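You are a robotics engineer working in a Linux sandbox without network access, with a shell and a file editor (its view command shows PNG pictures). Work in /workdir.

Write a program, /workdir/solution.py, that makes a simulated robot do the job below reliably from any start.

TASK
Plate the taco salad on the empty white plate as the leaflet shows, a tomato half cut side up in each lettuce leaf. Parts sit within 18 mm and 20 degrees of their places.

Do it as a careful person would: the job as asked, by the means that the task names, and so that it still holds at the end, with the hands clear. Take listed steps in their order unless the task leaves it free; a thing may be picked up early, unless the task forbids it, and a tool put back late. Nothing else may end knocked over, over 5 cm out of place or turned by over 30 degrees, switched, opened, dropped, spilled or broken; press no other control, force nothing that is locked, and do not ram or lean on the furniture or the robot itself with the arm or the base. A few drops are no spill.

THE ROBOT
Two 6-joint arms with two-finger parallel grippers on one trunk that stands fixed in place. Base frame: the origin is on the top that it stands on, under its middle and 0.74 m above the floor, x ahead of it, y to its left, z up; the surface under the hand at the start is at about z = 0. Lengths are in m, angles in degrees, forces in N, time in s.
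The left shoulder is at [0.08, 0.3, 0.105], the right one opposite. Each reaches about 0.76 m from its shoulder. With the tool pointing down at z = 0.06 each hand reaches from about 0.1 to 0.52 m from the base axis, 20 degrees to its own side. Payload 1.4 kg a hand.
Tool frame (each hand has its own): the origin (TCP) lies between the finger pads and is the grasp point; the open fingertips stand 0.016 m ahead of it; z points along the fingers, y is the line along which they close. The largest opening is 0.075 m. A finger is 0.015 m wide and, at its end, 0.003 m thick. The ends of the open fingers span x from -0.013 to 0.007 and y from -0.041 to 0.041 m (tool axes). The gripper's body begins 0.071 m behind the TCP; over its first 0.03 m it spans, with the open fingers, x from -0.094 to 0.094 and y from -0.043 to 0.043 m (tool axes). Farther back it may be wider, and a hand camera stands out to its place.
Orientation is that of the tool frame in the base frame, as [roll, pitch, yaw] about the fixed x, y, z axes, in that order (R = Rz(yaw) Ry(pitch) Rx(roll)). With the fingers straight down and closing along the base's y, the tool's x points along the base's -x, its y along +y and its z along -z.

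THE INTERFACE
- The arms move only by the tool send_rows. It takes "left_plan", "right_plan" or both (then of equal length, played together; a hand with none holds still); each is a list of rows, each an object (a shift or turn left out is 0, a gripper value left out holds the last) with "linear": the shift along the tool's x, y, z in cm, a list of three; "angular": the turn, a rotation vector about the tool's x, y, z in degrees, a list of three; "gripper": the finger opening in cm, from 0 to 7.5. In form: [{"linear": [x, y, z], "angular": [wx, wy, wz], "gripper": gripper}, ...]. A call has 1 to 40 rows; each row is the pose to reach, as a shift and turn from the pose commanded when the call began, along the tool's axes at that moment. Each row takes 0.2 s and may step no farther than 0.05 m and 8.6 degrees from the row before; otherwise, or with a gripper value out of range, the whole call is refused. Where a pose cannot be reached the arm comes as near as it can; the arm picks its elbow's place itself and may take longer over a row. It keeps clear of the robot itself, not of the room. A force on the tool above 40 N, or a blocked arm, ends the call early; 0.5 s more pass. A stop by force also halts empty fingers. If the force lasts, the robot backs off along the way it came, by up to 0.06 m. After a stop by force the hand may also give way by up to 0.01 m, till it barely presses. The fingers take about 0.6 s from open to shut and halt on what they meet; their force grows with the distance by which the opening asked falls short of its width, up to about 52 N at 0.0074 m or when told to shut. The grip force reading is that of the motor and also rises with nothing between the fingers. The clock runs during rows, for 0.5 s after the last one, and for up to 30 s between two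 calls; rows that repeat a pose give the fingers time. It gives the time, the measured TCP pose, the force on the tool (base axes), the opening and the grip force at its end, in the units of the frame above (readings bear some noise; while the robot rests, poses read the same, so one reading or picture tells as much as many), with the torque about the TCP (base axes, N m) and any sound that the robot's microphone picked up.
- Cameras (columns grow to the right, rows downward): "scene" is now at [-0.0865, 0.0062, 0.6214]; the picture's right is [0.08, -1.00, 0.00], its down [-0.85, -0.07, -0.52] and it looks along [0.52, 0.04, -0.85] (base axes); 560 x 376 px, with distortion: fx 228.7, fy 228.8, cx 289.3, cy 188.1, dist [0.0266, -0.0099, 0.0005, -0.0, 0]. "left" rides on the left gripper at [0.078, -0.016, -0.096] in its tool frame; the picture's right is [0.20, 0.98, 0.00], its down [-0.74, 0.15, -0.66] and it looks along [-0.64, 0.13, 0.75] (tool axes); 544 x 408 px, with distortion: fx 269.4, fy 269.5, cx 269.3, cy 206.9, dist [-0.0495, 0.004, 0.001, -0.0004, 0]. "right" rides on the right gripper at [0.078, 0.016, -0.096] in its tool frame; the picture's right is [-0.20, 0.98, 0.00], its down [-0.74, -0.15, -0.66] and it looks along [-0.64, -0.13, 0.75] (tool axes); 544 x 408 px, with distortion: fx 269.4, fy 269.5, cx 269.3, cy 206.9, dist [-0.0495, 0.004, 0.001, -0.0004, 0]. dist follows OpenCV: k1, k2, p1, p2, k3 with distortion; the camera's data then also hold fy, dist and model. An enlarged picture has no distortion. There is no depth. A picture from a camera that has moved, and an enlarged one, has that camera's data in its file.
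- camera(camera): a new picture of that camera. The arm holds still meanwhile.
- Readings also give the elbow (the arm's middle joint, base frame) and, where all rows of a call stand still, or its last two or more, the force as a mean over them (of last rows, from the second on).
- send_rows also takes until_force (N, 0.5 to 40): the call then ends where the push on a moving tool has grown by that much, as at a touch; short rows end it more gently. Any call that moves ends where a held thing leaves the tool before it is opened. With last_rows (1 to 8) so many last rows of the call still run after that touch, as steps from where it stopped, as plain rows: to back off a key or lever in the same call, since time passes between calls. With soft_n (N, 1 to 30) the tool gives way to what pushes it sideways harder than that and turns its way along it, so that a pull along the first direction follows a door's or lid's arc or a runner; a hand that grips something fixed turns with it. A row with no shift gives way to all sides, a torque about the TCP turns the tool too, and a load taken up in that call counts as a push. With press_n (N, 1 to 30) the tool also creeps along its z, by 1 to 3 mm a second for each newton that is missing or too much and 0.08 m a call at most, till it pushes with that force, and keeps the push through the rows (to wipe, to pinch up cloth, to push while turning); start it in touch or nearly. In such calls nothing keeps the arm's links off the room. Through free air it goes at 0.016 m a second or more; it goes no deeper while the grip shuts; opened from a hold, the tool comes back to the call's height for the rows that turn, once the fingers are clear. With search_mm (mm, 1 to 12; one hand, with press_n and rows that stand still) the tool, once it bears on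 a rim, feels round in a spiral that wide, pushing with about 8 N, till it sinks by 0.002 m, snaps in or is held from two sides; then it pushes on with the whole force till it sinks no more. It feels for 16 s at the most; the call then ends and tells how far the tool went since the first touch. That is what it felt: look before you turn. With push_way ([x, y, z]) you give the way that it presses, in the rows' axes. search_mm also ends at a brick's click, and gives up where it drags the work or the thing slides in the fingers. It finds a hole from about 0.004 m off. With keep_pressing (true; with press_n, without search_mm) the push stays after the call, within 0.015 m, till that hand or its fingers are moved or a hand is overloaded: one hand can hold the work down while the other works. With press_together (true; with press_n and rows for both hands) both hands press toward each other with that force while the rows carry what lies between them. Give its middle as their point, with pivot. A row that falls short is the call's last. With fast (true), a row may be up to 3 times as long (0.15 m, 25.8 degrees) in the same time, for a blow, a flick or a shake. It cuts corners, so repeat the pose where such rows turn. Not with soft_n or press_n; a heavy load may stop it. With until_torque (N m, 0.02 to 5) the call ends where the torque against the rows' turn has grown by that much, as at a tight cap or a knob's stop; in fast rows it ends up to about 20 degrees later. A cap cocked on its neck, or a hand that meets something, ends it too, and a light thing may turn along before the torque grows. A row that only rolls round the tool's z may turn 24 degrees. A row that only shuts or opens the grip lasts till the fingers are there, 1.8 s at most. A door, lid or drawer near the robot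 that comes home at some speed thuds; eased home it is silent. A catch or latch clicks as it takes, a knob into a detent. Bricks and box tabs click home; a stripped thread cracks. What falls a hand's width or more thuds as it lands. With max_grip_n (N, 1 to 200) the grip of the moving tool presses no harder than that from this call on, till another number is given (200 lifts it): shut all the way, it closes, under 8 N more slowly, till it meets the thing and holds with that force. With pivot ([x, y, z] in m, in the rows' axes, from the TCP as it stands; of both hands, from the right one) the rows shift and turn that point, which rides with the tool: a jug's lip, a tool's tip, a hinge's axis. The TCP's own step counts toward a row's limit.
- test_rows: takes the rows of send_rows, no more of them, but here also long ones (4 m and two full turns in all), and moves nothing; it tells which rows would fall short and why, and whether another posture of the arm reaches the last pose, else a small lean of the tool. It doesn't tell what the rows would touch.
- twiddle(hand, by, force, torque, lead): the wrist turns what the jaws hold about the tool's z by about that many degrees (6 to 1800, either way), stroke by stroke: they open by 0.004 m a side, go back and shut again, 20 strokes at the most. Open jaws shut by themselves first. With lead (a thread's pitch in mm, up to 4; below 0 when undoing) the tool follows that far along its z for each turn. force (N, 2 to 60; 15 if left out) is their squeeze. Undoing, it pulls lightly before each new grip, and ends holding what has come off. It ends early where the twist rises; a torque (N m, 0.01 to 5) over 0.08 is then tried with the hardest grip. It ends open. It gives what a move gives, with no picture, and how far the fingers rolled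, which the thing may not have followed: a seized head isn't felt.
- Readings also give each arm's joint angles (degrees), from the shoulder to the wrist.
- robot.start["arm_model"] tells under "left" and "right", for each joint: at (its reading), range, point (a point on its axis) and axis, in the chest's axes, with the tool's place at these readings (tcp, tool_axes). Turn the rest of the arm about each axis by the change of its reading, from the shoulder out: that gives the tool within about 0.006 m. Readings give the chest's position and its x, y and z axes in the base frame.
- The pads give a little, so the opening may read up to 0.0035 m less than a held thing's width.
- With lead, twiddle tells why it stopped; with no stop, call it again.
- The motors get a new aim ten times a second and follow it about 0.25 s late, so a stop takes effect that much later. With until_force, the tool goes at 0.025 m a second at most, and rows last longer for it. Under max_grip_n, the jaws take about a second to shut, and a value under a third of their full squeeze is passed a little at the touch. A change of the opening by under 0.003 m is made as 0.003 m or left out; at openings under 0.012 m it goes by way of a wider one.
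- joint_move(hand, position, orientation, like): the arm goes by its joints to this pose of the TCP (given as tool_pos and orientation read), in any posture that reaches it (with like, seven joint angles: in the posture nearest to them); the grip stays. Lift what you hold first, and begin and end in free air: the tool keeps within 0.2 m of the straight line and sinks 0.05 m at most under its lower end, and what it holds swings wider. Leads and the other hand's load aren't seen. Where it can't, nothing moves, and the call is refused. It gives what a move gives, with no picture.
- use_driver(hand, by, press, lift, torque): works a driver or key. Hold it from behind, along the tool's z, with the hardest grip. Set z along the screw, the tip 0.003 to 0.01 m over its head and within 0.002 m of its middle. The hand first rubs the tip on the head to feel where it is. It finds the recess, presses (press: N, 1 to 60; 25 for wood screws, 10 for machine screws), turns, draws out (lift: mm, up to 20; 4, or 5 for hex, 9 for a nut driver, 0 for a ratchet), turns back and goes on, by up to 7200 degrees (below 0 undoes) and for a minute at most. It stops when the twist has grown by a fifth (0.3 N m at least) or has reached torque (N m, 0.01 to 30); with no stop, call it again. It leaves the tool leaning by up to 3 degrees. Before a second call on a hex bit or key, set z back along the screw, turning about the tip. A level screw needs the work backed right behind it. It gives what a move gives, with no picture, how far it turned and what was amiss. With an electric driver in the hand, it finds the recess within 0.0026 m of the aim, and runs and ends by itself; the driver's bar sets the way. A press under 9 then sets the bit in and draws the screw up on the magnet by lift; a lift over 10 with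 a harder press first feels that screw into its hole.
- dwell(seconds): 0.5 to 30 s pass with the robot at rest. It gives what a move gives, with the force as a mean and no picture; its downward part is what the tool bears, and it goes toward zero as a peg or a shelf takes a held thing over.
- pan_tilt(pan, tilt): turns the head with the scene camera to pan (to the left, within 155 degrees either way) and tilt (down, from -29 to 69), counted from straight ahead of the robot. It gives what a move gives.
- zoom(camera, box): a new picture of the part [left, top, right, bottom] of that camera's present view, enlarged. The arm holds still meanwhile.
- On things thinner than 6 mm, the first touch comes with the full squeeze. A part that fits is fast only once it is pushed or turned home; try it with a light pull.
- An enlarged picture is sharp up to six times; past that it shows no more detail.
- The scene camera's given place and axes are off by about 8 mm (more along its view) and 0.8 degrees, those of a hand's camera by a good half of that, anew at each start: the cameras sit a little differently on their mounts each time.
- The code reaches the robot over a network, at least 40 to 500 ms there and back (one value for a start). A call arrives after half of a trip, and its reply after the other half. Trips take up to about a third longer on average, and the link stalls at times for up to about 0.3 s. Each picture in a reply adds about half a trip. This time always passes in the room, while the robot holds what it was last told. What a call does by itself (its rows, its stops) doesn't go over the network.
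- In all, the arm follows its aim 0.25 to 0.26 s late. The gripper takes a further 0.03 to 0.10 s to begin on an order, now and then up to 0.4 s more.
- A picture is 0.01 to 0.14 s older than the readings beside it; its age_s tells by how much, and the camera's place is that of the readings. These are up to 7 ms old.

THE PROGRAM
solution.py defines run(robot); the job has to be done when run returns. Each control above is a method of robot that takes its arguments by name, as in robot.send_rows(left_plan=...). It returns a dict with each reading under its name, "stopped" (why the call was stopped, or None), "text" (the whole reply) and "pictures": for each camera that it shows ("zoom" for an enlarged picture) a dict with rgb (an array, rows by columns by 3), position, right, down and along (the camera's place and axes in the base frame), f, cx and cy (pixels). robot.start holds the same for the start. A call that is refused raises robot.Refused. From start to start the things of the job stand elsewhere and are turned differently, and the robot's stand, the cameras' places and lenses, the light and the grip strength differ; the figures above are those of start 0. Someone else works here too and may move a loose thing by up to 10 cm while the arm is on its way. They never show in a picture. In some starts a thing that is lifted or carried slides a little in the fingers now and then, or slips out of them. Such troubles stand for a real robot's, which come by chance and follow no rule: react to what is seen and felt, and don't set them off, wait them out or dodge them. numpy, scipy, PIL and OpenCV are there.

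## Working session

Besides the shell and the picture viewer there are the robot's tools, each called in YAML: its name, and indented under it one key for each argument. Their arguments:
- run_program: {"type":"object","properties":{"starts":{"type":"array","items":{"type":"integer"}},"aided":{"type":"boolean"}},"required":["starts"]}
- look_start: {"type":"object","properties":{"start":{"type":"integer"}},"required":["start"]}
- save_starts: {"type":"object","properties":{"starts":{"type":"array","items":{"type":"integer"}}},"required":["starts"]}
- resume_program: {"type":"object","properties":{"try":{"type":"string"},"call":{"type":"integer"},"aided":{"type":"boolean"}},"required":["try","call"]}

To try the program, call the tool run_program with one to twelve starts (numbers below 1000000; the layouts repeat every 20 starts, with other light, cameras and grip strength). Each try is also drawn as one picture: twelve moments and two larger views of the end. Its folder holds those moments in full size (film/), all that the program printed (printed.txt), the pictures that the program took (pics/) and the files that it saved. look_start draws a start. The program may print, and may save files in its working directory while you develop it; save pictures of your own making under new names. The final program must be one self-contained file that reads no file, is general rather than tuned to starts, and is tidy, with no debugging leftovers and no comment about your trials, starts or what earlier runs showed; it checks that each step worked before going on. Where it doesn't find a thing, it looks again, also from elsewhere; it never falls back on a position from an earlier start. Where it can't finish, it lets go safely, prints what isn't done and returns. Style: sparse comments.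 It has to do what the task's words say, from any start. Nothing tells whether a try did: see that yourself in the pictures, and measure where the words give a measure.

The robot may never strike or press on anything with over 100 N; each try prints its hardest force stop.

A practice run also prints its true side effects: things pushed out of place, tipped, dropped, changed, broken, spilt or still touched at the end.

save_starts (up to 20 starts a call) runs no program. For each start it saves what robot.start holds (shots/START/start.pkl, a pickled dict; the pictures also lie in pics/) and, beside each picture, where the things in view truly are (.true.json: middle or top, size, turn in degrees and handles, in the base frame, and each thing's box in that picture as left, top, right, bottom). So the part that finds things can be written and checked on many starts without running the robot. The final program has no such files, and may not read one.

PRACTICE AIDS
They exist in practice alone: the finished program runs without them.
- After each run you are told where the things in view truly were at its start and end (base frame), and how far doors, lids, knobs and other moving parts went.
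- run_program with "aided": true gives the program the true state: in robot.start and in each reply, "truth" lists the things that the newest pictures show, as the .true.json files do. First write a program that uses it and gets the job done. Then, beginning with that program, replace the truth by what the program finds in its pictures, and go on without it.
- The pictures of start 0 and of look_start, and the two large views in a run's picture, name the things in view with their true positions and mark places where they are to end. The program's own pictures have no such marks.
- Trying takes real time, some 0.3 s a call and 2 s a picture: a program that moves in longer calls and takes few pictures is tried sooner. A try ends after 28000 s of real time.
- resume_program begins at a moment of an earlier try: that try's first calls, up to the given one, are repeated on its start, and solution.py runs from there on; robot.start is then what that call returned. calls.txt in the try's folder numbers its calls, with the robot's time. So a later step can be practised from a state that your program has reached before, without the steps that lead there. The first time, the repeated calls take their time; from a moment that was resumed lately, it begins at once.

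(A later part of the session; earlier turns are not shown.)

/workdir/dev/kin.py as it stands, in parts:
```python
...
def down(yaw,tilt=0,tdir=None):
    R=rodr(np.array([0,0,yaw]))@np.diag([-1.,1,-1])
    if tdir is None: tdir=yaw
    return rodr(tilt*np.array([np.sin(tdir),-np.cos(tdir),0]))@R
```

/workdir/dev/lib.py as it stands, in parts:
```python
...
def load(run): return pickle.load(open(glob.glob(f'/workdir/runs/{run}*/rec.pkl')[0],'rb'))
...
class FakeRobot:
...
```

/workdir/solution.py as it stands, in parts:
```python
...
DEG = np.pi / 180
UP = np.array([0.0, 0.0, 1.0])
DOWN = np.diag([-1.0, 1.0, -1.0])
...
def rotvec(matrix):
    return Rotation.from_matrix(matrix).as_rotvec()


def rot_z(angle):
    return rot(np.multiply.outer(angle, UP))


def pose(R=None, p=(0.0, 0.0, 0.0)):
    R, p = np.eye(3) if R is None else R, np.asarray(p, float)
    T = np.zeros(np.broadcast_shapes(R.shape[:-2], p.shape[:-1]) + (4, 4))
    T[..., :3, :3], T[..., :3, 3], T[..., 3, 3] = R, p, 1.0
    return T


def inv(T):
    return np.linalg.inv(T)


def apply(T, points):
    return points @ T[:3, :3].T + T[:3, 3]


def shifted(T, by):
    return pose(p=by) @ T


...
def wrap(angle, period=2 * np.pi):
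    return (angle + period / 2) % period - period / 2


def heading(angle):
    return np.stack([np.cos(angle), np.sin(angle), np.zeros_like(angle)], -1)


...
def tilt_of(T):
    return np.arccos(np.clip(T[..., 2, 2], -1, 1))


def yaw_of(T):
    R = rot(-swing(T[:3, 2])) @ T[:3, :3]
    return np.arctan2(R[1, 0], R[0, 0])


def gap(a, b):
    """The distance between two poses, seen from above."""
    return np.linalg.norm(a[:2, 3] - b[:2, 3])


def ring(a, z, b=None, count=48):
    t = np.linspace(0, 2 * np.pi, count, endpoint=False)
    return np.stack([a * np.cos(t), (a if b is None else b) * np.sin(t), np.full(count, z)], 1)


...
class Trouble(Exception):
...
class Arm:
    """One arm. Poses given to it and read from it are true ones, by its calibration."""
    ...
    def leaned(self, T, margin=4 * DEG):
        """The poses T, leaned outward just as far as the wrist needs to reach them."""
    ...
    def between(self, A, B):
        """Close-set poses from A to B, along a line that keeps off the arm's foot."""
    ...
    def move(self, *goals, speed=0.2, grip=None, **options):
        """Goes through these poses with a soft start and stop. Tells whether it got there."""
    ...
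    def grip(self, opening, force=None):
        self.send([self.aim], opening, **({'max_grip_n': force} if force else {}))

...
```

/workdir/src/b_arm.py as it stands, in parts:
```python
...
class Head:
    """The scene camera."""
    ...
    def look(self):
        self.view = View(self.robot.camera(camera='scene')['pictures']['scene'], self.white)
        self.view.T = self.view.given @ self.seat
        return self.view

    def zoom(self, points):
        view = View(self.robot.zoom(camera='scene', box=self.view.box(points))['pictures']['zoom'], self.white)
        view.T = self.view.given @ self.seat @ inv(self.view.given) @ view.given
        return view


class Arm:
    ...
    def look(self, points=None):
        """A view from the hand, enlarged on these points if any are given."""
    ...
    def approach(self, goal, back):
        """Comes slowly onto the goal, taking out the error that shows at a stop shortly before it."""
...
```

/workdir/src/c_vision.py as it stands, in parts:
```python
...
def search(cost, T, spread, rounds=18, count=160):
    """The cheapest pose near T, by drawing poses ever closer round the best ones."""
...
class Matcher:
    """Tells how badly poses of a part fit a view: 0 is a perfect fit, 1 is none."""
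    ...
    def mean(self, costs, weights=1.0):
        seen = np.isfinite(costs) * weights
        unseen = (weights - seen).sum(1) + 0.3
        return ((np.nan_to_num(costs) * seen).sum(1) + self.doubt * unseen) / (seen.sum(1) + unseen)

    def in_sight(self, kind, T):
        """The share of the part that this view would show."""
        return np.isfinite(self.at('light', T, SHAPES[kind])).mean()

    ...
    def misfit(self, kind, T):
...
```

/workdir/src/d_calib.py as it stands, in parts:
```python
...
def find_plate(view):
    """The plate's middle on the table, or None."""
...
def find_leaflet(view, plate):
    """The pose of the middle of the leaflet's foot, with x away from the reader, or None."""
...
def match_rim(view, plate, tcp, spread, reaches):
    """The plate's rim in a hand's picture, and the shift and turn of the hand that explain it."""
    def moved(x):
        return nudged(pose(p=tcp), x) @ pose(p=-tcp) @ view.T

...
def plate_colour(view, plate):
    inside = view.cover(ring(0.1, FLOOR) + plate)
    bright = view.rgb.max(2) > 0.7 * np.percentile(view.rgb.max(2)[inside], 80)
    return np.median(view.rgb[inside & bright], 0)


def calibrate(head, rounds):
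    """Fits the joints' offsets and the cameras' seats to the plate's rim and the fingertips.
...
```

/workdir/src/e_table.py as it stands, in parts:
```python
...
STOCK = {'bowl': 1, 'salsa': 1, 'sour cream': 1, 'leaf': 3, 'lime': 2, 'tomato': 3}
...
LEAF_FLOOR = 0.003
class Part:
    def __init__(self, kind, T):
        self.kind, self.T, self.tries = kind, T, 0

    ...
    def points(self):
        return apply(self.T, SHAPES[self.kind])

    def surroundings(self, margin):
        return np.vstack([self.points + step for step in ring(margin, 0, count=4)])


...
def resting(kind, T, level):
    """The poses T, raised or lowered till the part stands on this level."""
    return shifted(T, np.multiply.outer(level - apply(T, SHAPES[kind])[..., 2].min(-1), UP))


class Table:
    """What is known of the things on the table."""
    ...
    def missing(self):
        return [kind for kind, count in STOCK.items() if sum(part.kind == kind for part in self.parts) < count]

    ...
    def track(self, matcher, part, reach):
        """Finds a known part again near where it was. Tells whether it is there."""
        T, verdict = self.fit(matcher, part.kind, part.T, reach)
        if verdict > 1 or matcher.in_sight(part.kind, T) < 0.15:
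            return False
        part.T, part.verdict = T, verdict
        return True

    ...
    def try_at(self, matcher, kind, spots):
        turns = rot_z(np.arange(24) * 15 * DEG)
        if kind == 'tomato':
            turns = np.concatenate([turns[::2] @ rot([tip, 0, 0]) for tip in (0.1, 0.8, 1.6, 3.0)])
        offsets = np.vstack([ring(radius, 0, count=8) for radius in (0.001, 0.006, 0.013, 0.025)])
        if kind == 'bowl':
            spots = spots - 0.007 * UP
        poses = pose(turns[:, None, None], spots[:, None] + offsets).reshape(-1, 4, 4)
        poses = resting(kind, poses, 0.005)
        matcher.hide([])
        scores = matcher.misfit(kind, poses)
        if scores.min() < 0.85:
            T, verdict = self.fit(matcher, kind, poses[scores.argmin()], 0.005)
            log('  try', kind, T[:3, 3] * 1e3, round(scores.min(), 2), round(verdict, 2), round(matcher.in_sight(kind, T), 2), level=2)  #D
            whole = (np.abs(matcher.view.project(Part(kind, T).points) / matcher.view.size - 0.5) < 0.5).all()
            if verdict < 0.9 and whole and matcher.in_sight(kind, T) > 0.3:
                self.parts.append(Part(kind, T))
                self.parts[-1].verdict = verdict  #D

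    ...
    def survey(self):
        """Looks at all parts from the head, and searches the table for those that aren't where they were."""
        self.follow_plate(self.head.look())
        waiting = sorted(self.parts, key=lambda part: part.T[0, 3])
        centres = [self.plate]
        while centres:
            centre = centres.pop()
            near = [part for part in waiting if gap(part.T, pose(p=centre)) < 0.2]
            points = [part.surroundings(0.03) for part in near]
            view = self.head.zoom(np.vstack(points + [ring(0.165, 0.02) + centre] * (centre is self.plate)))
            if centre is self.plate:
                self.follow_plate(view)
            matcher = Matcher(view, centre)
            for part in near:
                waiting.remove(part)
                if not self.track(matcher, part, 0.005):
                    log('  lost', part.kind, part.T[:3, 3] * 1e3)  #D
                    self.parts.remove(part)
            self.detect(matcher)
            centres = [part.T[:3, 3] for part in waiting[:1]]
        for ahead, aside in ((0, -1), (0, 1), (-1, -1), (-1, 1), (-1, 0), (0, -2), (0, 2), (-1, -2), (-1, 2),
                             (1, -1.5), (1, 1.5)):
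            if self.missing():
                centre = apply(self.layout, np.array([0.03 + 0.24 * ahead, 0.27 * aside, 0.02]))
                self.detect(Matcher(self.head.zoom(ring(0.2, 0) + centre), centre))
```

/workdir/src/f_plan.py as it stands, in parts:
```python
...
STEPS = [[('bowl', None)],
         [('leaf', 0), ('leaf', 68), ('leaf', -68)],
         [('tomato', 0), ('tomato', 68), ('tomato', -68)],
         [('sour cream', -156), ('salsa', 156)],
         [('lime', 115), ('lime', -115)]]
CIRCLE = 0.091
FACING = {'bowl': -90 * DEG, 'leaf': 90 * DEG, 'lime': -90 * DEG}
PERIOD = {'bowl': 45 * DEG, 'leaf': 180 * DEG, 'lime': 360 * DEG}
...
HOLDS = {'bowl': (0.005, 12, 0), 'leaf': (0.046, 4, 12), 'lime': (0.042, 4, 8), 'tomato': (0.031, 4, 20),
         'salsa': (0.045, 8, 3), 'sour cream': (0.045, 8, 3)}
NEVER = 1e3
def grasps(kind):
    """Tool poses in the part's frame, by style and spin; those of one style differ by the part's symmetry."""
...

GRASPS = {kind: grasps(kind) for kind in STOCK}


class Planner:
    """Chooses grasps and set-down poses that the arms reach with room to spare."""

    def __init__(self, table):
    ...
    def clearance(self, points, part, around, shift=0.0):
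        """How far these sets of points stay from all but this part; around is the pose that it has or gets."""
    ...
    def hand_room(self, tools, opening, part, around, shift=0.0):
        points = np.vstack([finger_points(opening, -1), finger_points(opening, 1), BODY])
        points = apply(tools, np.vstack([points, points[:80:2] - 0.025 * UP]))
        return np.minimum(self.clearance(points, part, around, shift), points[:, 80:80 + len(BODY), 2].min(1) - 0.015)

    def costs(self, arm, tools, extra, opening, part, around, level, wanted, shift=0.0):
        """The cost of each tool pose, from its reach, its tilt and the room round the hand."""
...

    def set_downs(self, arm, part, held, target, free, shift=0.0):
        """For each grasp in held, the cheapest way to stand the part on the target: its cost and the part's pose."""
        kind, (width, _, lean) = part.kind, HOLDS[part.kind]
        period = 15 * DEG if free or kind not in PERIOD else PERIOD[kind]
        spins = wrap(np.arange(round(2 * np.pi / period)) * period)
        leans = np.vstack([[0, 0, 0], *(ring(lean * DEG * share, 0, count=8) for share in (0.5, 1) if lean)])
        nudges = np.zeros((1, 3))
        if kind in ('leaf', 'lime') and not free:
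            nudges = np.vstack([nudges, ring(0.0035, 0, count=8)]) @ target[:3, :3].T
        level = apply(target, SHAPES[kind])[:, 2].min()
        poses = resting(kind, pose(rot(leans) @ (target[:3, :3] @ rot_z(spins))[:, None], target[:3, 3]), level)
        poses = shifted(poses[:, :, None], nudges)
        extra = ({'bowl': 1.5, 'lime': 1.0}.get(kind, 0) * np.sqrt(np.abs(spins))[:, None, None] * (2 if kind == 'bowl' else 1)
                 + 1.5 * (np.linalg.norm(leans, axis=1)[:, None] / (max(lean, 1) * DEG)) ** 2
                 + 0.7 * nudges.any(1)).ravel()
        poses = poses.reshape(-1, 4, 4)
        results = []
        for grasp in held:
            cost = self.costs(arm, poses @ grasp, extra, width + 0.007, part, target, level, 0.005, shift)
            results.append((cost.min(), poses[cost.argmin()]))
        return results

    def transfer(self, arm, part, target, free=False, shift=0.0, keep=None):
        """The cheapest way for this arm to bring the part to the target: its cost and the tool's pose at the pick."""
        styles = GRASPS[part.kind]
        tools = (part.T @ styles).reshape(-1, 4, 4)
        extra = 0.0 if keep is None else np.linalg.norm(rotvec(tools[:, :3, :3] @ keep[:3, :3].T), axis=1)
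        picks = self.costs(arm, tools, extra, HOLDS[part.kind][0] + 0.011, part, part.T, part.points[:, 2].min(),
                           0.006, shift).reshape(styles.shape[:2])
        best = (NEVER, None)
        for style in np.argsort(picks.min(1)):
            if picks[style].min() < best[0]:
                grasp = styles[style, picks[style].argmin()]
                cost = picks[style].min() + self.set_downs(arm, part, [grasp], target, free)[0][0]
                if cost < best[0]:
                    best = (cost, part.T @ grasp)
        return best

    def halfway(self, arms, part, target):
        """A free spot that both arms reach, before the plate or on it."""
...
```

```bash
cd /workdir; python - <<'E'
s=open('src/f_plan.py').read()
s=s.replace("def set_downs(self, arm, part, held, target, free, shift=0.0):\n        \"\"\"For each grasp in held, the cheapest way to stand the part on the target: its cost and the part's pose.\"\"\"","def set_down(self, arm, part, grasp, target, free, keep=None):\n        \"\"\"The cheapest way to stand the part on the target with this grasp: its cost and the tool's pose.\"\"\"")
a=s.index("        poses = poses.reshape(-1, 4, 4)\n        results"); b=s.index("    def transfer")
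s=s[:a]+'''        tools = poses.reshape(-1, 4, 4) @ grasp
        cost = self.costs(arm, tools, extra + turn_from(keep, tools), width + 0.007, part, target, level, 0.005)
        return cost.min(), tools[cost.argmin()]

'''+s[b:]
s=s.replace("        extra = 0.0 if keep is None else np.linalg.norm(rotvec(tools[:, :3, :3] @ keep[:3, :3].T), axis=1)\n","")
s=s.replace("picks = self.costs(arm, tools, extra, HOLDS[part.kind][0] + 0.011, part, part.T, part.points[:, 2].min(),\n                           0.006, shift)","picks = self.costs(arm, tools, turn_from(keep, tools), HOLDS[part.kind][0] + 0.011, part, part.T,\n                           part.points[:, 2].min(), 0.006, shift)")
s=s.replace("self.set_downs(arm, part, [grasp], target, free)[0][0]","self.set_down(arm, part, grasp, target, free)[0]")
s=s.replace('''GRASPS = {kind: grasps(kind) for kind in STOCK}
''','''GRASPS = {kind: grasps(kind) for kind in STOCK}


def turn_from(T, poses):
    return 0.0 if T is None else np.linalg.norm(rotvec(poses[..., :3, :3] @ T[:3, :3].T), axis=-1)
''')
s+='''
    def route(self, arm, part, start, end):
        """Poses that carry the part low, and round the bowl, from above one tool pose to above another."""
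        grasp = inv(part.T) @ start
        stops = [start, end]
        for bowl in (other for other in self.table.parts if other.kind == 'bowl' and other is not part):
            direct = arm.between(start, end)
            if np.linalg.norm(direct[:, :2, 3] - bowl.T[:2, 3], axis=1).min() < 0.08:
                ways = np.array([start[:2, 3], end[:2, 3], arm.chain.base[:2]]) - bowl.T[:2, 3]
                way = [1, 1, 0.2] @ (ways / np.linalg.norm(ways, axis=1, keepdims=True))
                stops.insert(1, pose(direct[40, :3, :3], bowl.T[:3, 3] + 0.13 * np.r_[way / np.linalg.norm(way), 0]))
        shape = apply(inv(grasp), SHAPES[part.kind][::4])
        for height in (0.04, 0.052, 0.075):
            raised = [shifted(T, UP * (height - apply(T, shape)[:, 2].min())) for T in stops]
            path = arm.leaned(np.concatenate([arm.between(A, B)[2::3] for A, B in zip(raised, raised[1:])]))
            if all(min(self.clearance(apply(T, shape), part, T), self.hand_room(T[None], arm.width, part, T)[0]) > 0.007
                   for T in path):
                break
        return raised
'''
open('src/f_plan.py','w').write(s)
s=open('src/e_table.py').read()
s=s.replace("self.kind, self.T, self.tries = kind, T, 0","self.kind, self.T = kind, T")
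s=s.replace('''        if verdict > 1 or matcher.in_sight(part.kind, T) < 0.15:
            return False
        part.T, part.verdict = T, verdict
        return True''','''        share = matcher.in_sight(part.kind, T)
        part.verdict = verdict, share  #D
        if verdict > 1 and share > 0.15:
            return False
        if share > 0.75 or share > 0.15 and gap(T, part.T) > 0.007:
            part.T = T
        return True''')
s=s.replace("self.parts[-1].verdict = verdict  #D","self.parts[-1].verdict = verdict, 1  #D")
s=s.replace("log('  lost', part.kind, part.T[:3, 3] * 1e3)","log('  lost', part.kind, part.T[:3, 3] * 1e3, part.verdict)")
open('src/e_table.py','w').write(s)
E
cat > src/g_main.py <<'E'


# ----------------------------------------------------------------- the job

class Cook:
    def __init__(self, robot):
        self.robot = robot
        self.head = Head(robot)
        self.arms = [Arm(robot, side) for side in ('left', 'right')]
        self.table = Table(self.head)
        self.planner = Planner(self.table)
        self.tries = {place: 0 for step in STEPS for place in step}

    def park(self):
        for arm in self.arms:
            arm.park()

    def find_setting(self):
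        """Finds the plate and the leaflet."""
        table = self.table
        for pan, tilt in ((8, 54), (-20, 50), (35, 50), (8, 40)):
            self.robot.pan_tilt(pan=pan, tilt=tilt)
            view = self.head.look()
            table.plate = find_plate(view)
            table.leaflet = None if table.plate is None else find_leaflet(view, table.plate)
            if table.leaflet is not None:
                self.head.white = plate_colour(view, table.plate)
                return
        raise Trouble('the plate or the leaflet was not found')

    def view_plate(self, arm):
        """Views of the plate from the hand and from the head, taken while the plate stood still."""
        table = self.table
        for _ in range(4):
            x, y, _ = table.plate - arm.chain.base
            shots = []
            for roll, back, height in ((-1.2, 0.07, 0.1), (0.0, 0.08, 0.11), (1.2, 0.07, 0.1), (0.3, 0.075, 0.075)):
                yaw = np.arctan2(y, x) + roll * np.sign(arm.chain.base[1])
                arm.move(pose(rot_z(yaw) @ DOWN, table.plate - back * heading(yaw) + height * UP), grip=0.075)
                shots.append((arm.look(), arm.read))
            arm.park()
            if np.linalg.norm(table.follow_plate(self.head.look())) < 0.004:
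                arm.white = np.mean([plate_colour(view, table.plate) for view, _ in shots], 0)
                return arm, shots, self.head.zoom(ring(0.17, 0.02) + table.plate)
        raise Trouble('the plate does not stand still')

    def prepare(self):
        self.park()
        self.find_setting()
        calibrate(self.head, [self.view_plate(arm) for arm in self.arms])
        self.table.follow_plate(self.head.look())
        found = find_leaflet(self.head.view, self.table.plate)
        self.table.leaflet = self.table.leaflet if found is None else found

    def target(self, place):
        """The pose that the leaflet shows for this place; a tomato's is the middle of the leaf that lies there."""
        kind, bearing = place
        angle = (bearing or 0) * DEG
        T = self.table.layout @ pose(rot_z(angle + FACING.get(kind, 0)), heading(angle) * CIRCLE * (bearing is not None))
        leaf = self.occupant(('leaf', bearing), 2.5) if kind == 'tomato' else None
        if leaf:
            return resting(kind, pose(T[:3, :3], leaf.T[:3, 3]), FLOOR + LEAF_FLOOR)
        return resting(kind, T, FLOOR)

    def fault(self, part, place):
        """How far the part is from this place, where 1 is a good half of what is allowed."""
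        target = self.target(place)
        turn = wrap(yaw_of(part.T) - yaw_of(target), PERIOD[part.kind]) if part.kind in ('leaf', 'lime') else 0.0
        return max(gap(part.T, target) / 0.01, np.hypot(turn, tilt_of(part.T)) / (12 * DEG))

    def occupant(self, place, leeway=None):
        leeway = leeway or 1 + 0.2 * min(max(self.tries[place] - 1, 0), 2)
        return next((part for part in self.table.parts if part.kind == place[0] and self.fault(part, place) < leeway), None)

    def open_places(self):
        """The places still to be filled in the first step that has any."""
        for step in STEPS:
            places = [place for place in step if not self.occupant(place) and self.tries[place] < 5]
            if places:
                return places
        return []

    def choose(self, places):
        """The next thing to move: the place, the part, the arm, and where it is to be set down."""
        settled = [self.occupant(place, None if tries < 5 else 3) for place, tries in self.tries.items()]
        pairs = [(place, part) for place in places for part in self.table.parts
                 if part.kind == place[0] and part not in settled]
        if not pairs:
            return None
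        place, nearest = min(pairs, key=lambda pair: gap(pair[1].T, self.target(pair[0])))
        target = self.target(place)
        parts = [nearest] if np.linalg.norm(nearest.T[:2, 3] - self.table.plate[:2]) < 0.15 else [
            part for at, part in pairs if at == place]
        options = [(self.planner.transfer(arm, part, target)[0] + 8 * gap(part.T, target), part, arm, None)
                   for part in parts for arm in self.arms]
        if min(option[0] for option in options) > 7:
            spot = self.planner.halfway(self.arms, nearest, target)
            if gap(spot, nearest.T) > 0.06 or min(option[0] for option in options) > NEVER:
                options += [(self.planner.transfer(arm, nearest, spot, True)[0] + 6 + 8 * gap(nearest.T, target),
                             nearest, arm, spot) for arm in self.arms]
        log('options', place, [(round(o[0], 1), o[2].side[0], o[3] is not None) for o in options])  #D
        return (place, *min(options, key=lambda option: option[0])[1:])

    def pick(self, arm, part, target, free):
        """Takes the part and gives the tool's pose at the grasp."""
        width, squeeze, _ = HOLDS[part.kind]
        shift, tool = np.zeros(3), self.planner.transfer(arm, part, target, free)[1]
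        for _ in range(3):
            if tool is None:
                raise Trouble(f'the {part.kind} is out of reach')
            hover = shifted(tool, 0.06 * UP)
            if arm.parked:
                arm.move(shifted(hover, UP * max(0, 0.125 - hover[2, 3])), hover, grip=0.075)
            else:
                arm.move(shifted(arm.tool, 0.02 * UP), shifted(hover, 0.02 * UP), hover)
            before = part.T
            matcher = Matcher(arm.look(part.surroundings(0.03)), part.T[:3, 3])
            seen = self.table.track(matcher, part, 0.01)
            log('  hover', part.kind, seen, part.verdict, 'shift', (part.T - before)[:3, 3] * 1e3, 'z', round(part.points[:, 2].min() * 1e3, 1), 'tilt', round(tilt_of(part.T) / DEG), truth_of(part))  #D
            if not seen:
                raise Trouble(f'the {part.kind} is not where it was')
            shift += (part.T - before)[:3, 3] * [1, 1, 0]
            planned, tool = tool, self.planner.transfer(arm, part, target, free, shift, tool)[1]
            if tool is not None and gap(tool, planned) < 0.02 and turn_from(planned, tool) < 25 * DEG:
                break
        else:
            raise Trouble(f'no grasp on the {part.kind}')
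        room = self.planner.hand_room(tool[None], width + 0.011, part, part.T, shift)[0]
        opening = width + 2 * np.clip(room + 0.002, 0.004, 0.011)
        log('  grasp tilt', np.round(np.degrees(np.arccos(-tool[2, 2]))), 'room', round(room * 1e3), 'opening', round(opening * 1e3))  #D
        arm.move(shifted(tool, -0.04 * tool[:3, 2]), grip=opening, speed=0.1)
        if not arm.approach(tool, -0.02 * tool[:3, 2]):
            raise Trouble(f'the hand did not get to the {part.kind}')
        arm.grip(0.0, squeeze)
        log('  shut', arm.width, arm.reply[arm.side + '_grasp_force'])  #D
        if abs(arm.width - width) > 0.009:
            raise Trouble(f'the fingers missed the {part.kind}')
        return arm.tool

    def in_hand(self, arm, part, grasp, view):
        """The grasp as the hand's camera shows it."""
        expected = arm.tool @ inv(grasp)
        matcher = Matcher(view, expected[:3, 3])
        spread = np.array([0.005, 0.002, 0.004, 0.1, 0.25, 0.1])
        local = inv(arm.tool)

        def cost(poses):
            change = np.hstack([(poses - expected)[:, :3, 3], rotvec(poses[:, :3, :3] @ expected[:3, :3].T)])
            change = (change.reshape(-1, 2, 3) @ local[:3, :3].T).reshape(-1, 6) / spread
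            return matcher.misfit(part.kind, poses) + 0.006 * np.log1p(change ** 2).sum(1)

        T = search(cost, expected, np.repeat([0.004, 0.15], 3), 22)
        verdict = matcher.verdict(part.kind, T)
        log('  in hand', round(verdict, 2), local[:3, :3] @ (T - expected)[:3, 3] * 1e3, np.degrees(local[:3, :3] @ rotvec(T[:3, :3] @ expected[:3, :3].T)), arm.width, truth_of(Part(part.kind, T)))  #D
        return inv(T) @ arm.tool if verdict < 1.2 else grasp

    def carry(self, arm, part, start, end):
        width = arm.width
        stops = self.planner.route(arm, part, start, end)
        log('  carry', len(stops), stops[-1][2, 3])  #D
        if not arm.move(*stops, speed=0.15) or arm.width < width - 0.008:
            raise Trouble(f'the {part.kind} slipped')

    def hand_error(self, arm, view):
        """How far the hand truly is from where it is reckoned, by the plate's rim."""
        edges, x = match_rim(view, self.table.plate, arm.tool[:3, 3], (0.004, 0.012), (14, 7, 3))
        log('  rim', len(edges[0]), x[:3] * 1e3, np.degrees(x[3:]))  #D
        return x[:3] * (len(edges[0]) > 20)

    def put(self, arm, part, place, spot, start):
        grasp, tool = inv(part.T) @ start, None
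        for _ in range(4):
            target = self.target(place) if spot is None else spot
            planned, (cost, tool) = tool, self.planner.set_down(arm, part, grasp, target, spot is not None, tool)
            log('  set down', round(cost, 1), 'tilt', np.round(np.degrees(np.arccos(-tool[2, 2]))), 'lean', round(tilt_of(tool @ inv(grasp)) / DEG), 'off', ((tool @ inv(grasp)) - target)[:3, 3] * 1e3)  #D
            if cost > 60 and spot is None:
                spot = self.planner.halfway(self.arms, part, target)
                cost, tool = self.planner.set_down(arm, part, grasp, spot, True)
            if planned is not None and gap(tool, planned) < 0.015 and turn_from(planned, tool) < 20 * DEG:
                break
            self.carry(arm, part, start, tool)
            start = arm.tool
            self.follow_plate()
            view = arm.look()
            grasp = self.in_hand(arm, part, grasp, view)
            part.T = start @ inv(grasp)
            error = self.hand_error(arm, view)
        tool = shifted(tool, 0.001 * UP - error)
        arm.move(shifted(tool, UP * (arm.tool[2, 3] - tool[2, 3])), speed=0.1)
        arm.approach(tool, 0.014 * UP)
        part.T = shifted(arm.tool @ inv(grasp), error)
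        self.let_go(arm)
        arm.move(shifted(arm.tool, 0.025 * UP), grip=0.075)
        view = arm.look()
        view.T = shifted(view.T, self.hand_error(arm, view))
        part.T = resting(part.kind, pose(rot_z(yaw_of(part.T)), part.T[:3, 3]), apply(target, SHAPES[part.kind])[:, 2].min())
        seen = self.table.track(Matcher(view, part.T[:3, 3]), part, 0.004)
        log('  put', seen, part.verdict, (part.T - target)[:3, 3] * 1e3, 'yaw', round(wrap(yaw_of(part.T) - yaw_of(target), np.pi) / DEG), 'tilt', round(tilt_of(part.T) / DEG), truth_of(part))  #D

    def follow_plate(self):
        """Moves what lies on the plate along with it, if it has been moved."""
        table = self.table
        plate = find_plate(self.head.look())
        if plate is not None and np.linalg.norm(plate - table.plate) > 0.006:
            log('  plate moved', (plate - table.plate) * 1e3)  #D
            for part in table.parts:
                if gap(part.T, table.layout) < 0.14:
                    part.T = shifted(part.T, plate - table.plate)
            table.plate = plate

    def let_go(self, arm):
        arm.grip(min(max(arm.width + 0.009, 0.016), 0.075))
        tool = arm.tool
        arm.move(shifted(tool, -0.025 * tool[:3, 2]), shifted(tool, 0.025 * UP - 0.025 * tool[:3, 2]), speed=0.08)

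    def work(self):
        self.prepare()
        for _ in range(45):
            self.park()
            self.table.survey()
            report(self)  #D
            places = self.open_places()
            if not places:
                break
            choice = self.choose(places)
            if choice is None:
                self.tries[places[0]] += 1
                continue
            place, part, arm, spot = choice
            self.tries[place] += 1 if spot is None else 0.25
            try:
                start = self.pick(arm, part, self.target(place) if spot is None else spot, spot is not None)
                self.put(arm, part, place, spot, start)
            except Trouble as trouble:
                print(f'{trouble}; trying again')
                self.let_go(arm)


def run(robot):
    robot = Spy(robot)  #D
    cook = Cook(robot)
    cook.work()
    cook.park()
    final(cook)  #D
E
cat > dev/spy.py <<'E'


import pickle, time
np.set_printoptions(linewidth=200, suppress=True, precision=1)
VERB = 1
TRUE = {'things': [], 'robot': None, 'calls': []}
KIND = {'filled tortilla bowl': 'bowl', 'salsa pot': 'salsa', 'sour cream pot': 'sour cream', 'lettuce leaf': 'leaf', 'vine tomato half': 'tomato', 'lime wedge': 'lime'}


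def log(*a, level=1):
    if level <= VERB:
        print(*[np.round(x, 2) if isinstance(x, tuple) and x and isinstance(x[0], float) and 0 else ('(%.2f %.2f)' % x if isinstance(x, tuple) and x and isinstance(x[0], (float, np.floating)) else x) for x in a])


class Spy:
    def __init__(self, robot):
        self.r, self.start, self.Refused = robot, robot.start, robot.Refused
        self.n = 0
        TRUE['robot'] = self

    def __getattr__(self, name):
        def call(**k):
            reply = getattr(self.r, name)(**k)
            self.n += 1
            if reply.get('truth') and reply.get('pictures'):
                TRUE['things'] = reply['truth']
            if reply.get('stopped'):
                print('  STOP', self.n, reply['stopped'])
            for line in reply['text'].split('\n'):
                if 'sound' in line or 'heard' in line:
                    print('  SOUND', self.n, line)
            TRUE['calls'].append((name, k, {a: b for a, b in reply.items() if a != 'text'}))
            return reply
        return call


def truth_of(part):
    near = [t for t in TRUE['things'] if KIND.get(t['name']) == part.kind]
    if not near:
        return ''
    t = min(near, key=lambda t: np.linalg.norm(np.array(t['centre']) - part.T[:3, 3]))
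    return f"| err {(part.T[:3, 3] - t['centre']) * 1e3} yaw {wrap(yaw_of(part.T) / DEG - t['yaw'], 180):.0f} ttilt {t['tilt']} z {t['centre'][2]}"


def report(cook):
    t = cook.table
    out = []
    for place in cook.tries:
        p = cook.occupant(place, 3)
        if p:
            out.append(f"{place[0][:3]}{cook.fault(p, place):.1f}/{p.verdict[0]:.1f}")
    worst = max(t.parts, key=lambda p: p.verdict[0])
    print('SURVEY', TRUE['robot'].n, len(t.parts), t.missing() or '', 'worst', worst.kind, round(worst.verdict[0], 2), ' '.join(out))


def final(cook):
    pickle.dump((dict(TRUE['robot'].start), TRUE['calls']), open('calls.pkl', 'wb'))
    print('FINAL tries', {k: v for k, v in cook.tries.items() if v > 1.3}, 'cpu', round(time.process_time()))
E
cat > build.sh <<'E'
#!/bin/sh
cd /workdir
if [ "$1" = final ]; then cat src/*.py | grep -v '#D$' > solution.py; else cat src/*.py dev/spy.py > solution.py; fi
python -m py_compile solution.py
E
chmod +x build.sh; ./build.sh; cd dev; cat > t_plan.py <<'E'
from lib import *
import json,time,lib
def setup(s):
    T=json.load(open(glob.glob(f'../shots/{s}/pics/*scene*.true.json')[0])); T=T if isinstance(T,list) else T.get('things',T)
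    st=pickle.load(open(f'../shots/{s}/start.pkl','rb')); c=Cook(FakeRobot(st)); t=c.table
    g=lambda n:[x for x in T if x['name']==n][0]
    t.plate=np.array(g('serving plate')['centre'])*[1,1,0]; L=g('plating leaflet')
    t.leaflet=pose(rot_z(np.radians(L['yaw']+90)),np.array(L['centre'])*[1,1,0])@pose(p=[-.095,0,0])
    for x in T:
        if x['name'] in KIND: t.parts.append(Part(KIND[x['name']],pose(rot_z(np.radians(x['yaw'])),x['centre'])))
    return c
lib.VERB=0
for s in map(int,sys.argv[1].split(',')):
    c=setup(s); out=[]; t0=time.time()
    for _ in range(24):
        pl=c.open_places()
        if not pl: break
        ch=c.choose(pl)
        if ch is None: c.tries[pl[0]]=5; out.append('none'); continue
        place,part,arm,spot=ch; tg=c.target(place) if spot is None else spot
        cost,tool=c.planner.transfer(arm,part,tg,spot is not None)
        if tool is None: out.append('FAIL'+part.kind); c.tries[place]=5; continue
        grasp=inv(part.T)@tool; c2,end=c.planner.set_down(arm,part,grasp,tg,spot is not None)
        arm.width=HOLDS[part.kind][0]; r=c.planner.route(arm,part,tool,end)
        P=end@inv(grasp); room=c.planner.hand_room(end[None],arm.width+.007,part,tg)[0]
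        out.append(f"{part.kind[:3]}{'' if spot is None else '~'}{arm.side[0].upper()}{cost:.0f}t{np.degrees(np.arccos(-tool[2,2])):.0f},{np.degrees(np.arccos(-end[2,2])):.0f}r{room*1e3:.0f}")
        part.T=resting(part.kind,pose(rot_z(yaw_of(P)),P[:3,3]),apply(tg,SHAPES[part.kind])[:,2].min())
    print(s,round(time.time()-t0),' '.join(out))
E
python t_plan.py 0,6,14 & python t_plan.py 13,19,4; wait
```

```text
0 2 bowL1t10,10r61 leaR1t8,8r4 leaR3t13,18r3 leaR3t10,22r5 tomR0t0,0r5 tomR0t10,10r5 tomR1t10,10r5 salL0t0,0r6 souL0t0,0r18 lim~R1t0,0r5 limL0t10,10r6 limR0t0,0r6
6 2 bowL0t10,10r61 leaL1t8,8r4 leaL1t8,8r4 leaL1t8,8r4 tomR0t0,0r5 tomL6t40,30r5 tom~R0t0,0r25 tomL0t0,0r5 salL0t0,0r6 souL0t0,0r18 limL5t11,3r2 limL5t11,3r2
14 1 FAILbowl leaL0t0,0r14 leaL0t10,10r15 leaL1t8,3r15 tomL0t0,0r5 tomR1t0,10r5 tomL0t0,0r5 salL0t0,nanr15 souL0t0,0r13 limL1t0,4r4 lim~R5t30,26r5 limL1t10,10r4
13 3 bowL0t10,10r61 leaL1t8,8r4 leaL1t8,8r4 lea~R0t0,0r23 leaL1t8,8r4 tomR0t0,0r5 tomR2t10,18r4 tom~R0t0,0r15 tomL0t0,0r5 salL0t0,0r6 souL0t0,0r18 limL2t5,2r5 limL2t5,5r3
19 3 bowL0t10,10r43 leaR1t8,8r4 leaR2t8,10r4 leaR2t0,6r3 tomR0t0,0r5 tomR0t0,0r5 tomR0t10,10r5 souL0t0,0r23 salL0t0,0r6 lim~R1t0,nanr5 limL0t0,0r6 limR0t0,0r6
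4 2 bowL2t22,22r55 leaR1t8,8r4 leaL1t8,8r4 lea~R0t0,0r9 leaL1t8,8r4 tomR0t0,0r5 tomR4t20,22r4 tomR4t30,30r4 salL0t0,0r6 souL0t0,0r18 lim~R1t0,0r26 limL0t0,0r6 limR4t20,22r3/workdir/dev/t_plan.py:26: RuntimeWarning: invalid value encountered in arccos
  out.append(f"{part.kind[:3]}{'' if spot is None else '~'}{arm.side[0].upper()}{cost:.0f}t{np.degrees(np.arccos(-tool[2,2])):.0f},{np.degrees(np.arccos(-end[2,2])):.0f}r{room*1e3:.0f}")
/workdir/dev/t_plan.py:26: RuntimeWarning: invalid value encountered in arccos
  out.append(f"{part.kind[:3]}{'' if spot is None else '~'}{arm.side[0].upper()}{cost:.0f}t{np.degrees(np.arccos(-tool[2,2])):.0f},{np.degrees(np.arccos(-end[2,2])):.0f}r{room*1e3:.0f}")
```

run_program:
  starts: [0]
  aided: true

```text
start 0: the program crashed; ended at 784 s after 435 calls; force stops 0; side effects: none; picture: runs/008_start0/film.png
truly, at the start (base frame, m): serving plate middle [0.356, -0.005, 0.012], turned -93.0 degrees; filled tortilla bowl middle [0.444, 0.346, 0.034], turned -146.0 degrees; salsa pot middle [0.308, 0.285, 0.022], turned 76.0 degrees; sour cream pot middle [0.167, 0.245, 0.015], turned -65.0 degrees; lettuce leaf middle [0.235, -0.225, 0.018], turned 86.0 degrees; vine tomato half middle [0.488, -0.391, 0.011], turned 99.0 degrees; lettuce leaf middle [0.3, -0.225, 0.018], turned -93.0 degrees; vine tomato half middle [0.413, -0.346, 0.015], turned 135.0 degrees; lettuce leaf middle [0.433, -0.24, 0.018], turned -96.0 degrees; vine tomato half middle [0.273, -0.417, 0.011], turned 110.0 degrees; lime wedge middle [0.311, -0.355, 0.019], turned -90.0 degrees; lime wedge middle [0.256, -0.355, 0.019], turned -84.0 degrees; prep board middle [0.352, 0.29, 0.004], turned -96.0 degrees; prep board middle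 [0.35, -0.295, 0.004], turned -90.0 degrees; checked tea towel middle [0.367, 0.535, 0.024], its own corners [[0.404, 0.484, 0.001], [0.246, 0.552, 0.001], [0.293, 0.468, 0.001], [0.553, 0.599, 0.001]], 17% lying open; plating leaflet middle [0.625, 0.0, 0.133], turned -90.0 degrees
truly, at the end (base frame, m): serving plate middle [0.356, -0.005, 0.012], turned -93.0 degrees; filled tortilla bowl middle [0.444, 0.346, 0.034], turned -146.0 degrees; salsa pot middle [0.268, 0.04, 0.021], turned -86.0 degrees; lettuce leaf middle [0.39, -0.092, 0.017], turned 19.0 degrees; vine tomato half middle [0.387, 0.081, 0.017], turned -148.0 degrees; lettuce leaf middle [0.438, -0.003, 0.017], turned 83.0 degrees; vine tomato half middle [0.385, -0.092, 0.017], turned -138.0 degrees; lettuce leaf middle [0.387, 0.08, 0.017], turned -21.0 degrees; vine tomato half middle [0.439, -0.006, 0.017], turned -170.0 degrees; lime wedge middle [0.311, -0.355, 0.019], turned -90.0 degrees; lime wedge middle [0.256, -0.355, 0.019], turned -84.0 degrees; prep board middle [0.352, 0.29, 0.004], turned -96.0 degrees; checked tea towel middle [0.367, 0.535, 0.024], its own corners [[0.404, 0.484, 0.001], [0.246, 0.552, 0.001], [0.293, 0.468, 0.001], [0.553, 0.599, 0.001]], 17% lying open; prep board middle [0.35, -0.295, 0.004], turned -90.0 degrees
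.9/0.2
options ('sour cream', -156) [(np.float64(2.5), 'l', False), (np.float64(5.2), 'r', False)]
  hover sour cream True (0.00 0.00) shift [0. 0. 0.] z 1.6 tilt 10 | err [-10.1  -0.2   5. ] yaw 35 ttilt 0 z 0.015
  grasp tilt 6.0 room 79 opening 67
  miss [-113.   193.4  101. ] [ 26.4  -0.3 153.7]
  at [-111.8  195.   120.9] [1.0, -0.5, -0.3] None
the hand did not get to the sour cream; trying again
SURVEY 422 11  worst sour cream 0.69 lea1.2/0.3 lea0.4/0.2 lea0.7/0.2 tom0.9/0.3 tom0.9/0.2 tom0.7/0.3 sal0.9/0.2
options ('sour cream', -156) [(np.float64(3.7), 'l', False), (np.float64(1002.3), 'r', False)]
  hover sour cream True (0.00 0.00) shift [0. 0. 0.] z 2.9 tilt 36 | err [ -7.9 -13.9  12.7] yaw 68 ttilt 0 z 0.015
  grasp tilt 16.0 room 80 opening 67
  miss [-134.6  147.6   74.3] [ -10.    -3.  -141.7]
  at [-136.2  152.8   93.5] [1.0, 0.4, 1.4] None
the hand did not get to the sour cream; trying again
SURVEY 434 11  worst bowl 0.41 lea1.2/0.3 lea0.4/0.2 lea0.7/0.2 tom0.9/0.3 tom0.9/0.2 tom0.9/0.3 sal0.8/0.2
options ('sour cream', -156) [(np.float64(8.9), 'l', False), (np.float64(1002.6), 'r', False), (np.float64(14.9), 'l', True), (np.float64(1008.6), 'r', True)]
Traceback (most recent call last):
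  File "solution.py", line 1299, in run
    cook.work()
    ~~~~~~~~~^^
  File "solution.py", line 1289, in work
    start = self.pick(arm, part, self.target(place) if spot is None else spot, spot is not None)
  File "solution.py", line 1170, in pick
    arm.move(shifted(hover, UP * max(0, 0.125 - hover[2, 3])), hover, grip=0.075)
    ~~~~~~~~^^^^^^^^^^^^^^^^^^^^^^^^^^^^^^^^^^^^^^^^^^^^^^^^^^^^^^^^^^^^^^^^^^^^^
  File "solution.py", line 352, in move
    return self.send([self.chain.forward(row) for row in q], grip, **options)
           ~~~~~~~~~^^^^^^^^^^^^^^^^^^^^^^^^^^^^^^^^^^^^^^^^^^^^^^^^^^^^^^^^^
  File "solution.py", line 329, in send
    reply = self.robot.send_rows(**{self.side + '_plan': rows}, **options)
  File "solution.py", line 1324, in call
    reply = getattr(self.r, name)(**k)
Refused: row 19 steps farther than a row can; nothing moved
```

```bash
cd /workdir; grep -v '^  at\|^  rim' runs/008_start0/printed.txt | sed 's/np.float64//g' | head -90 | cut -c1-190
```

```text
calibration [(array([-0.6,  0.2,  0.4,  2.3,  1.2, -0.8]), array([ 4. , -2.6, -0.2])), (array([ 0.6,  0.6, -0.6,  1.5,  1.1, -1.2]), array([ 2.4, -4. ,  0.2]))] 6.403185957315165
SURVEY 33 11  worst tomato 0.77 
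options ('bowl', None) [((6.5), 'l', False), ((2.5), 'r', False)]
  hover bowl True (0.56 0.96) shift [37.   2.3  6.1] z 4.4 tilt 50 | err [ -13.7 -571.8   12.2] yaw -23 ttilt 0 z 0.034
the bowl is out of reach; trying again
SURVEY 44 11  worst tomato 0.53 
options ('bowl', None) [((1001.9), 'l', False), ((1001.9), 'r', False), ((1007.9), 'l', True), ((1007.9), 'r', True)]
the bowl is out of reach; trying again
SURVEY 53 11  worst tomato 0.44 
options ('bowl', None) [((1001.9), 'l', False), ((1001.9), 'r', False), ((1007.9), 'l', True), ((1007.9), 'r', True)]
the bowl is out of reach; trying again
SURVEY 62 11  worst tomato 0.43 
options ('bowl', None) [((1001.9), 'l', False), ((1001.9), 'r', False), ((1007.9), 'l', True), ((1007.9), 'r', True)]
the bowl is out of reach; trying again
SURVEY 71 11  worst tomato 0.42 
options ('bowl', None) [((1001.9), 'l', False), ((1001.9), 'r', False), ((1007.9), 'l', True), ((1007.9), 'r', True)]
the bowl is out of reach; trying again
SURVEY 80 11  worst tomato 0.41 
options ('leaf', -68) [((5.6), 'l', False), ((2.9), 'r', False), ((4.4), 'l', False), ((2.3), 'r', False), ((5.5), 'l', False), ((1003.6), 'r', False)]
  hover leaf True (0.33 1.00) shift [-1.1  2.7  2.3] z 2.4 tilt 10 | err [-1.5  5.6 -2.7] yaw 5 ttilt 0 z 0.018
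  grasp tilt 10.0 room 5 opening 60
  miss [0.5 1.  1.7] [-0.1 -0.1  0.2]
  shut 0.0424 4.7
  set down 0.0 tilt 0.0 lean 0 off [0. 0. 0.]
  carry 2 0.07537630622823231
  in hand 0.21 [-1.9  2.1 -1.4] [-7.   1.6  1.2] 0.0424 | err [-1.8  3.2 -4.6] yaw 3 ttilt 10 z 0.07
  set down 0.3 tilt 7.0 lean 0 off [0. 0. 0.]
  miss [0.5 0.8 2.6] [ 0.5 -0.2  0.1]
  put True (0.34 1.00) [-5.8 -0.5  2.1] yaw -1 tilt 4 | err [-4.9  5.3  1.6] yaw 2 ttilt 0 z 0.017
SURVEY 103 11  worst tomato 0.42 lea0.9/0.3
options ('leaf', 0) [((5.4), 'l', False), ((2.3), 'r', False), ((5.2), 'l', False), ((1002.9), 'r', False)]
  hover leaf True (0.27 1.00) shift [ 0.7 -4.6  1.1] z 9.9 tilt 3 | err [-4.9  2.1  3. ] yaw 0 ttilt 0 z 0.018
  grasp tilt 5.0 room 15 opening 68
  miss [0.9 0.2 1. ] [-0.2 -0.3 -0. ]
  shut 0.042 9.1
  set down 0.2 tilt 8.0 lean 0 off [0. 0. 0.]
  carry 2 0.09713792207593028
  in hand 0.2 [-4.8 -0.3 11. ] [-0.9 -4.1 -0.4] 0.0422 | err [-4.  10.2 -4.2] yaw 2 ttilt 5 z 0.079
  set down 0.3 tilt 10.0 lean 0 off [0. 0. 0.]
  miss [-0.2  0.6  2.1] [ 0.3 -0.3  0. ]
  put True (0.28 1.00) [ 2.2 -4.6  1.9] yaw 1 tilt 12 | err [-6.2  6.6  1.4] yaw 5 ttilt 0 z 0.017
SURVEY 126 11  worst bowl 0.41 lea0.8/0.3 lea0.8/0.3
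options ('leaf', 68) [((4.6), 'l', False), ((1002.2), 'r', False)]
  hover leaf True (0.43 1.00) shift [-27.2 -11.2   2.1] z -1.6 tilt 47 | err [-33.3 356.8   4.1] yaw 50 ttilt 0 z 0.017
  hover leaf True (0.82 1.00) shift [-11.5  -7.    2.4] z 0.5 tilt 65 | err [-44.8 349.8   6.5] yaw 46 ttilt 0 z 0.017
the leaf is out of reach; trying again
  lost leaf [404.2 339.8  23.5] (1.82 1.00)
SURVEY 139 11  worst tomato 0.43 lea0.8/0.3 lea0.9/0.3
options ('leaf', 68) [((1002.6), 'l', False), ((317.7), 'r', False), ((1008.6), 'l', True), ((323.7), 'r', True)]
  hover leaf True (0.29 1.00) shift [ 1.1 -4.7  0.7] z 8.0 tilt 8 | err [-5.2  2.5  2. ] yaw 3 ttilt 0 z 0.018
  grasp tilt 1.0 room -37 opening 54
  miss [1.4 0.1 2. ] [-0.1 -0.2  0. ]
  shut 0.0435 4.6
  set down 0.3 tilt 8.0 lean 0 off [0. 0. 0.]
  carry 3 0.09665108229290155
  in hand 0.3 [-3.  -3.7  8.1] [-1.1 -3.2 -1.8] 0.0435 | err [-5.7  3.1 -1.7] yaw 4 ttilt 10 z 0.079
  set down 0.2 tilt 8.0 lean 0 off [0. 0. 0.]
  miss [-0.5  0.9  0.5] [-0.  -0.1  0.1]
  put True (0.34 1.00) [-1.6  5.5  2.5] yaw -4 tilt 4 | err [-8.2  7.   2. ] yaw 1 ttilt 0 z 0.017
SURVEY 161 11  worst bowl 0.42 lea0.8/0.3 lea0.6/0.2 lea0.9/0.3
options ('tomato', -68) [((1002.6), 'l', False), ((6.7), 'r', False), ((1002.1), 'l', False), ((2.5), 'r', False), ((1002.8), 'l', False), ((6.1), 'r', False)]
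  hover tomato True (0.03 1.00) shift [ 3.7 -6.1  0. ] z 7.0 tilt 1 | err [0.5 0.2 0.4] yaw 59 ttilt 0 z 0.015
  grasp tilt 10.0 room 9 opening 53
  miss [0.4 0.7 1.9] [ 0.1 -0.2  0.1]
  shut 0.0279 4.1
  set down 0.3 tilt 10.0 lean 0 off [0. 0. 0.]
  carry 3 0.060257458208320194
  in hand 0.14 [-2.6 -0.7  6.3] [ 1.1 -1.   2.8] 0.0265 | err [-6.9 11.4 -4.7] yaw 58 ttilt 0 z 0.048
  set down 0.6 tilt 5.0 lean 10 off [0.  0.  0.1]
  miss [-0.2  0.5  2.1] [ 0.4 -0.2 -0.2]
  put True (0.12 1.00) [ 4.3 -0.4 -1. ] yaw -31 tilt 16 | err [-2.6  9.7 -1.6] yaw 43 ttilt 13 z 0.018
SURVEY 183 11  worst bowl 0.42 lea0.8/0.3 lea0.7/0.2 lea0.9/0.3 tom1.5/0.3
options ('tomato', -68) [((7.8), 'l', False), ((7.8), 'r', False), ((13.3), 'l', True), ((13.1), 'r', True)]
  hover tomato True (0.17 1.00) shift [ 2.2 -8.   1.2] z 9.7 tilt 10 | err [-0.6 -2.3  0.1] yaw 58 ttilt 13 z 0.018
  grasp tilt 29.0 room 1 opening 39
  miss [-0.9  1.5  1.4] [-0.2  0.   0.2]
  shut 0.0275 3.1
  set down 1.4 tilt 23.0 lean 0 off [0. 0. 0.]
  carry 2 0.07502436122112241
  in hand 0.31 [-3.8  1.2 -1.1] [ 0.7 26.7 -0.4] 0.0275 | err [-1.9  0.6  0.9] yaw 58 ttilt 14 z 0.064
  set down 5.4 tilt 29.0 lean 20 off [0.  0.  0.3]
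  miss [-1.3 -0.9  3.8] [-0.2 -0.2 -0. ]
  put True (0.53 1.00) [-3.8 -2.3 -1.6] yaw -20 tilt 2 | err [-2.9  3.6 -1.2] yaw 55 ttilt 0 z 0.017
SURVEY 205 11  worst bowl 0.43 lea0.8/0.3 lea0.6/0.2 lea1.2/0.3 tom0.8/0.4
options ('leaf', -68) [((0.3), 'l', False), ((0.2), 'r', False)]
  hover leaf True (0.28 1.00) shift [ 2.4 -2.6 -0.1] z 6.8 tilt 2 | err [-4.6  3.2  0.9] yaw 1 ttilt 0 z 0.017
  grasp tilt 2.0 room 12 opening 68
  miss [0.3 0.  2.9] [-0.1 -0.4  0.3]
  shut 0.0437 4.3
  set down 0.0 tilt 0.0 lean 0 off [0. 0. 0.]
```

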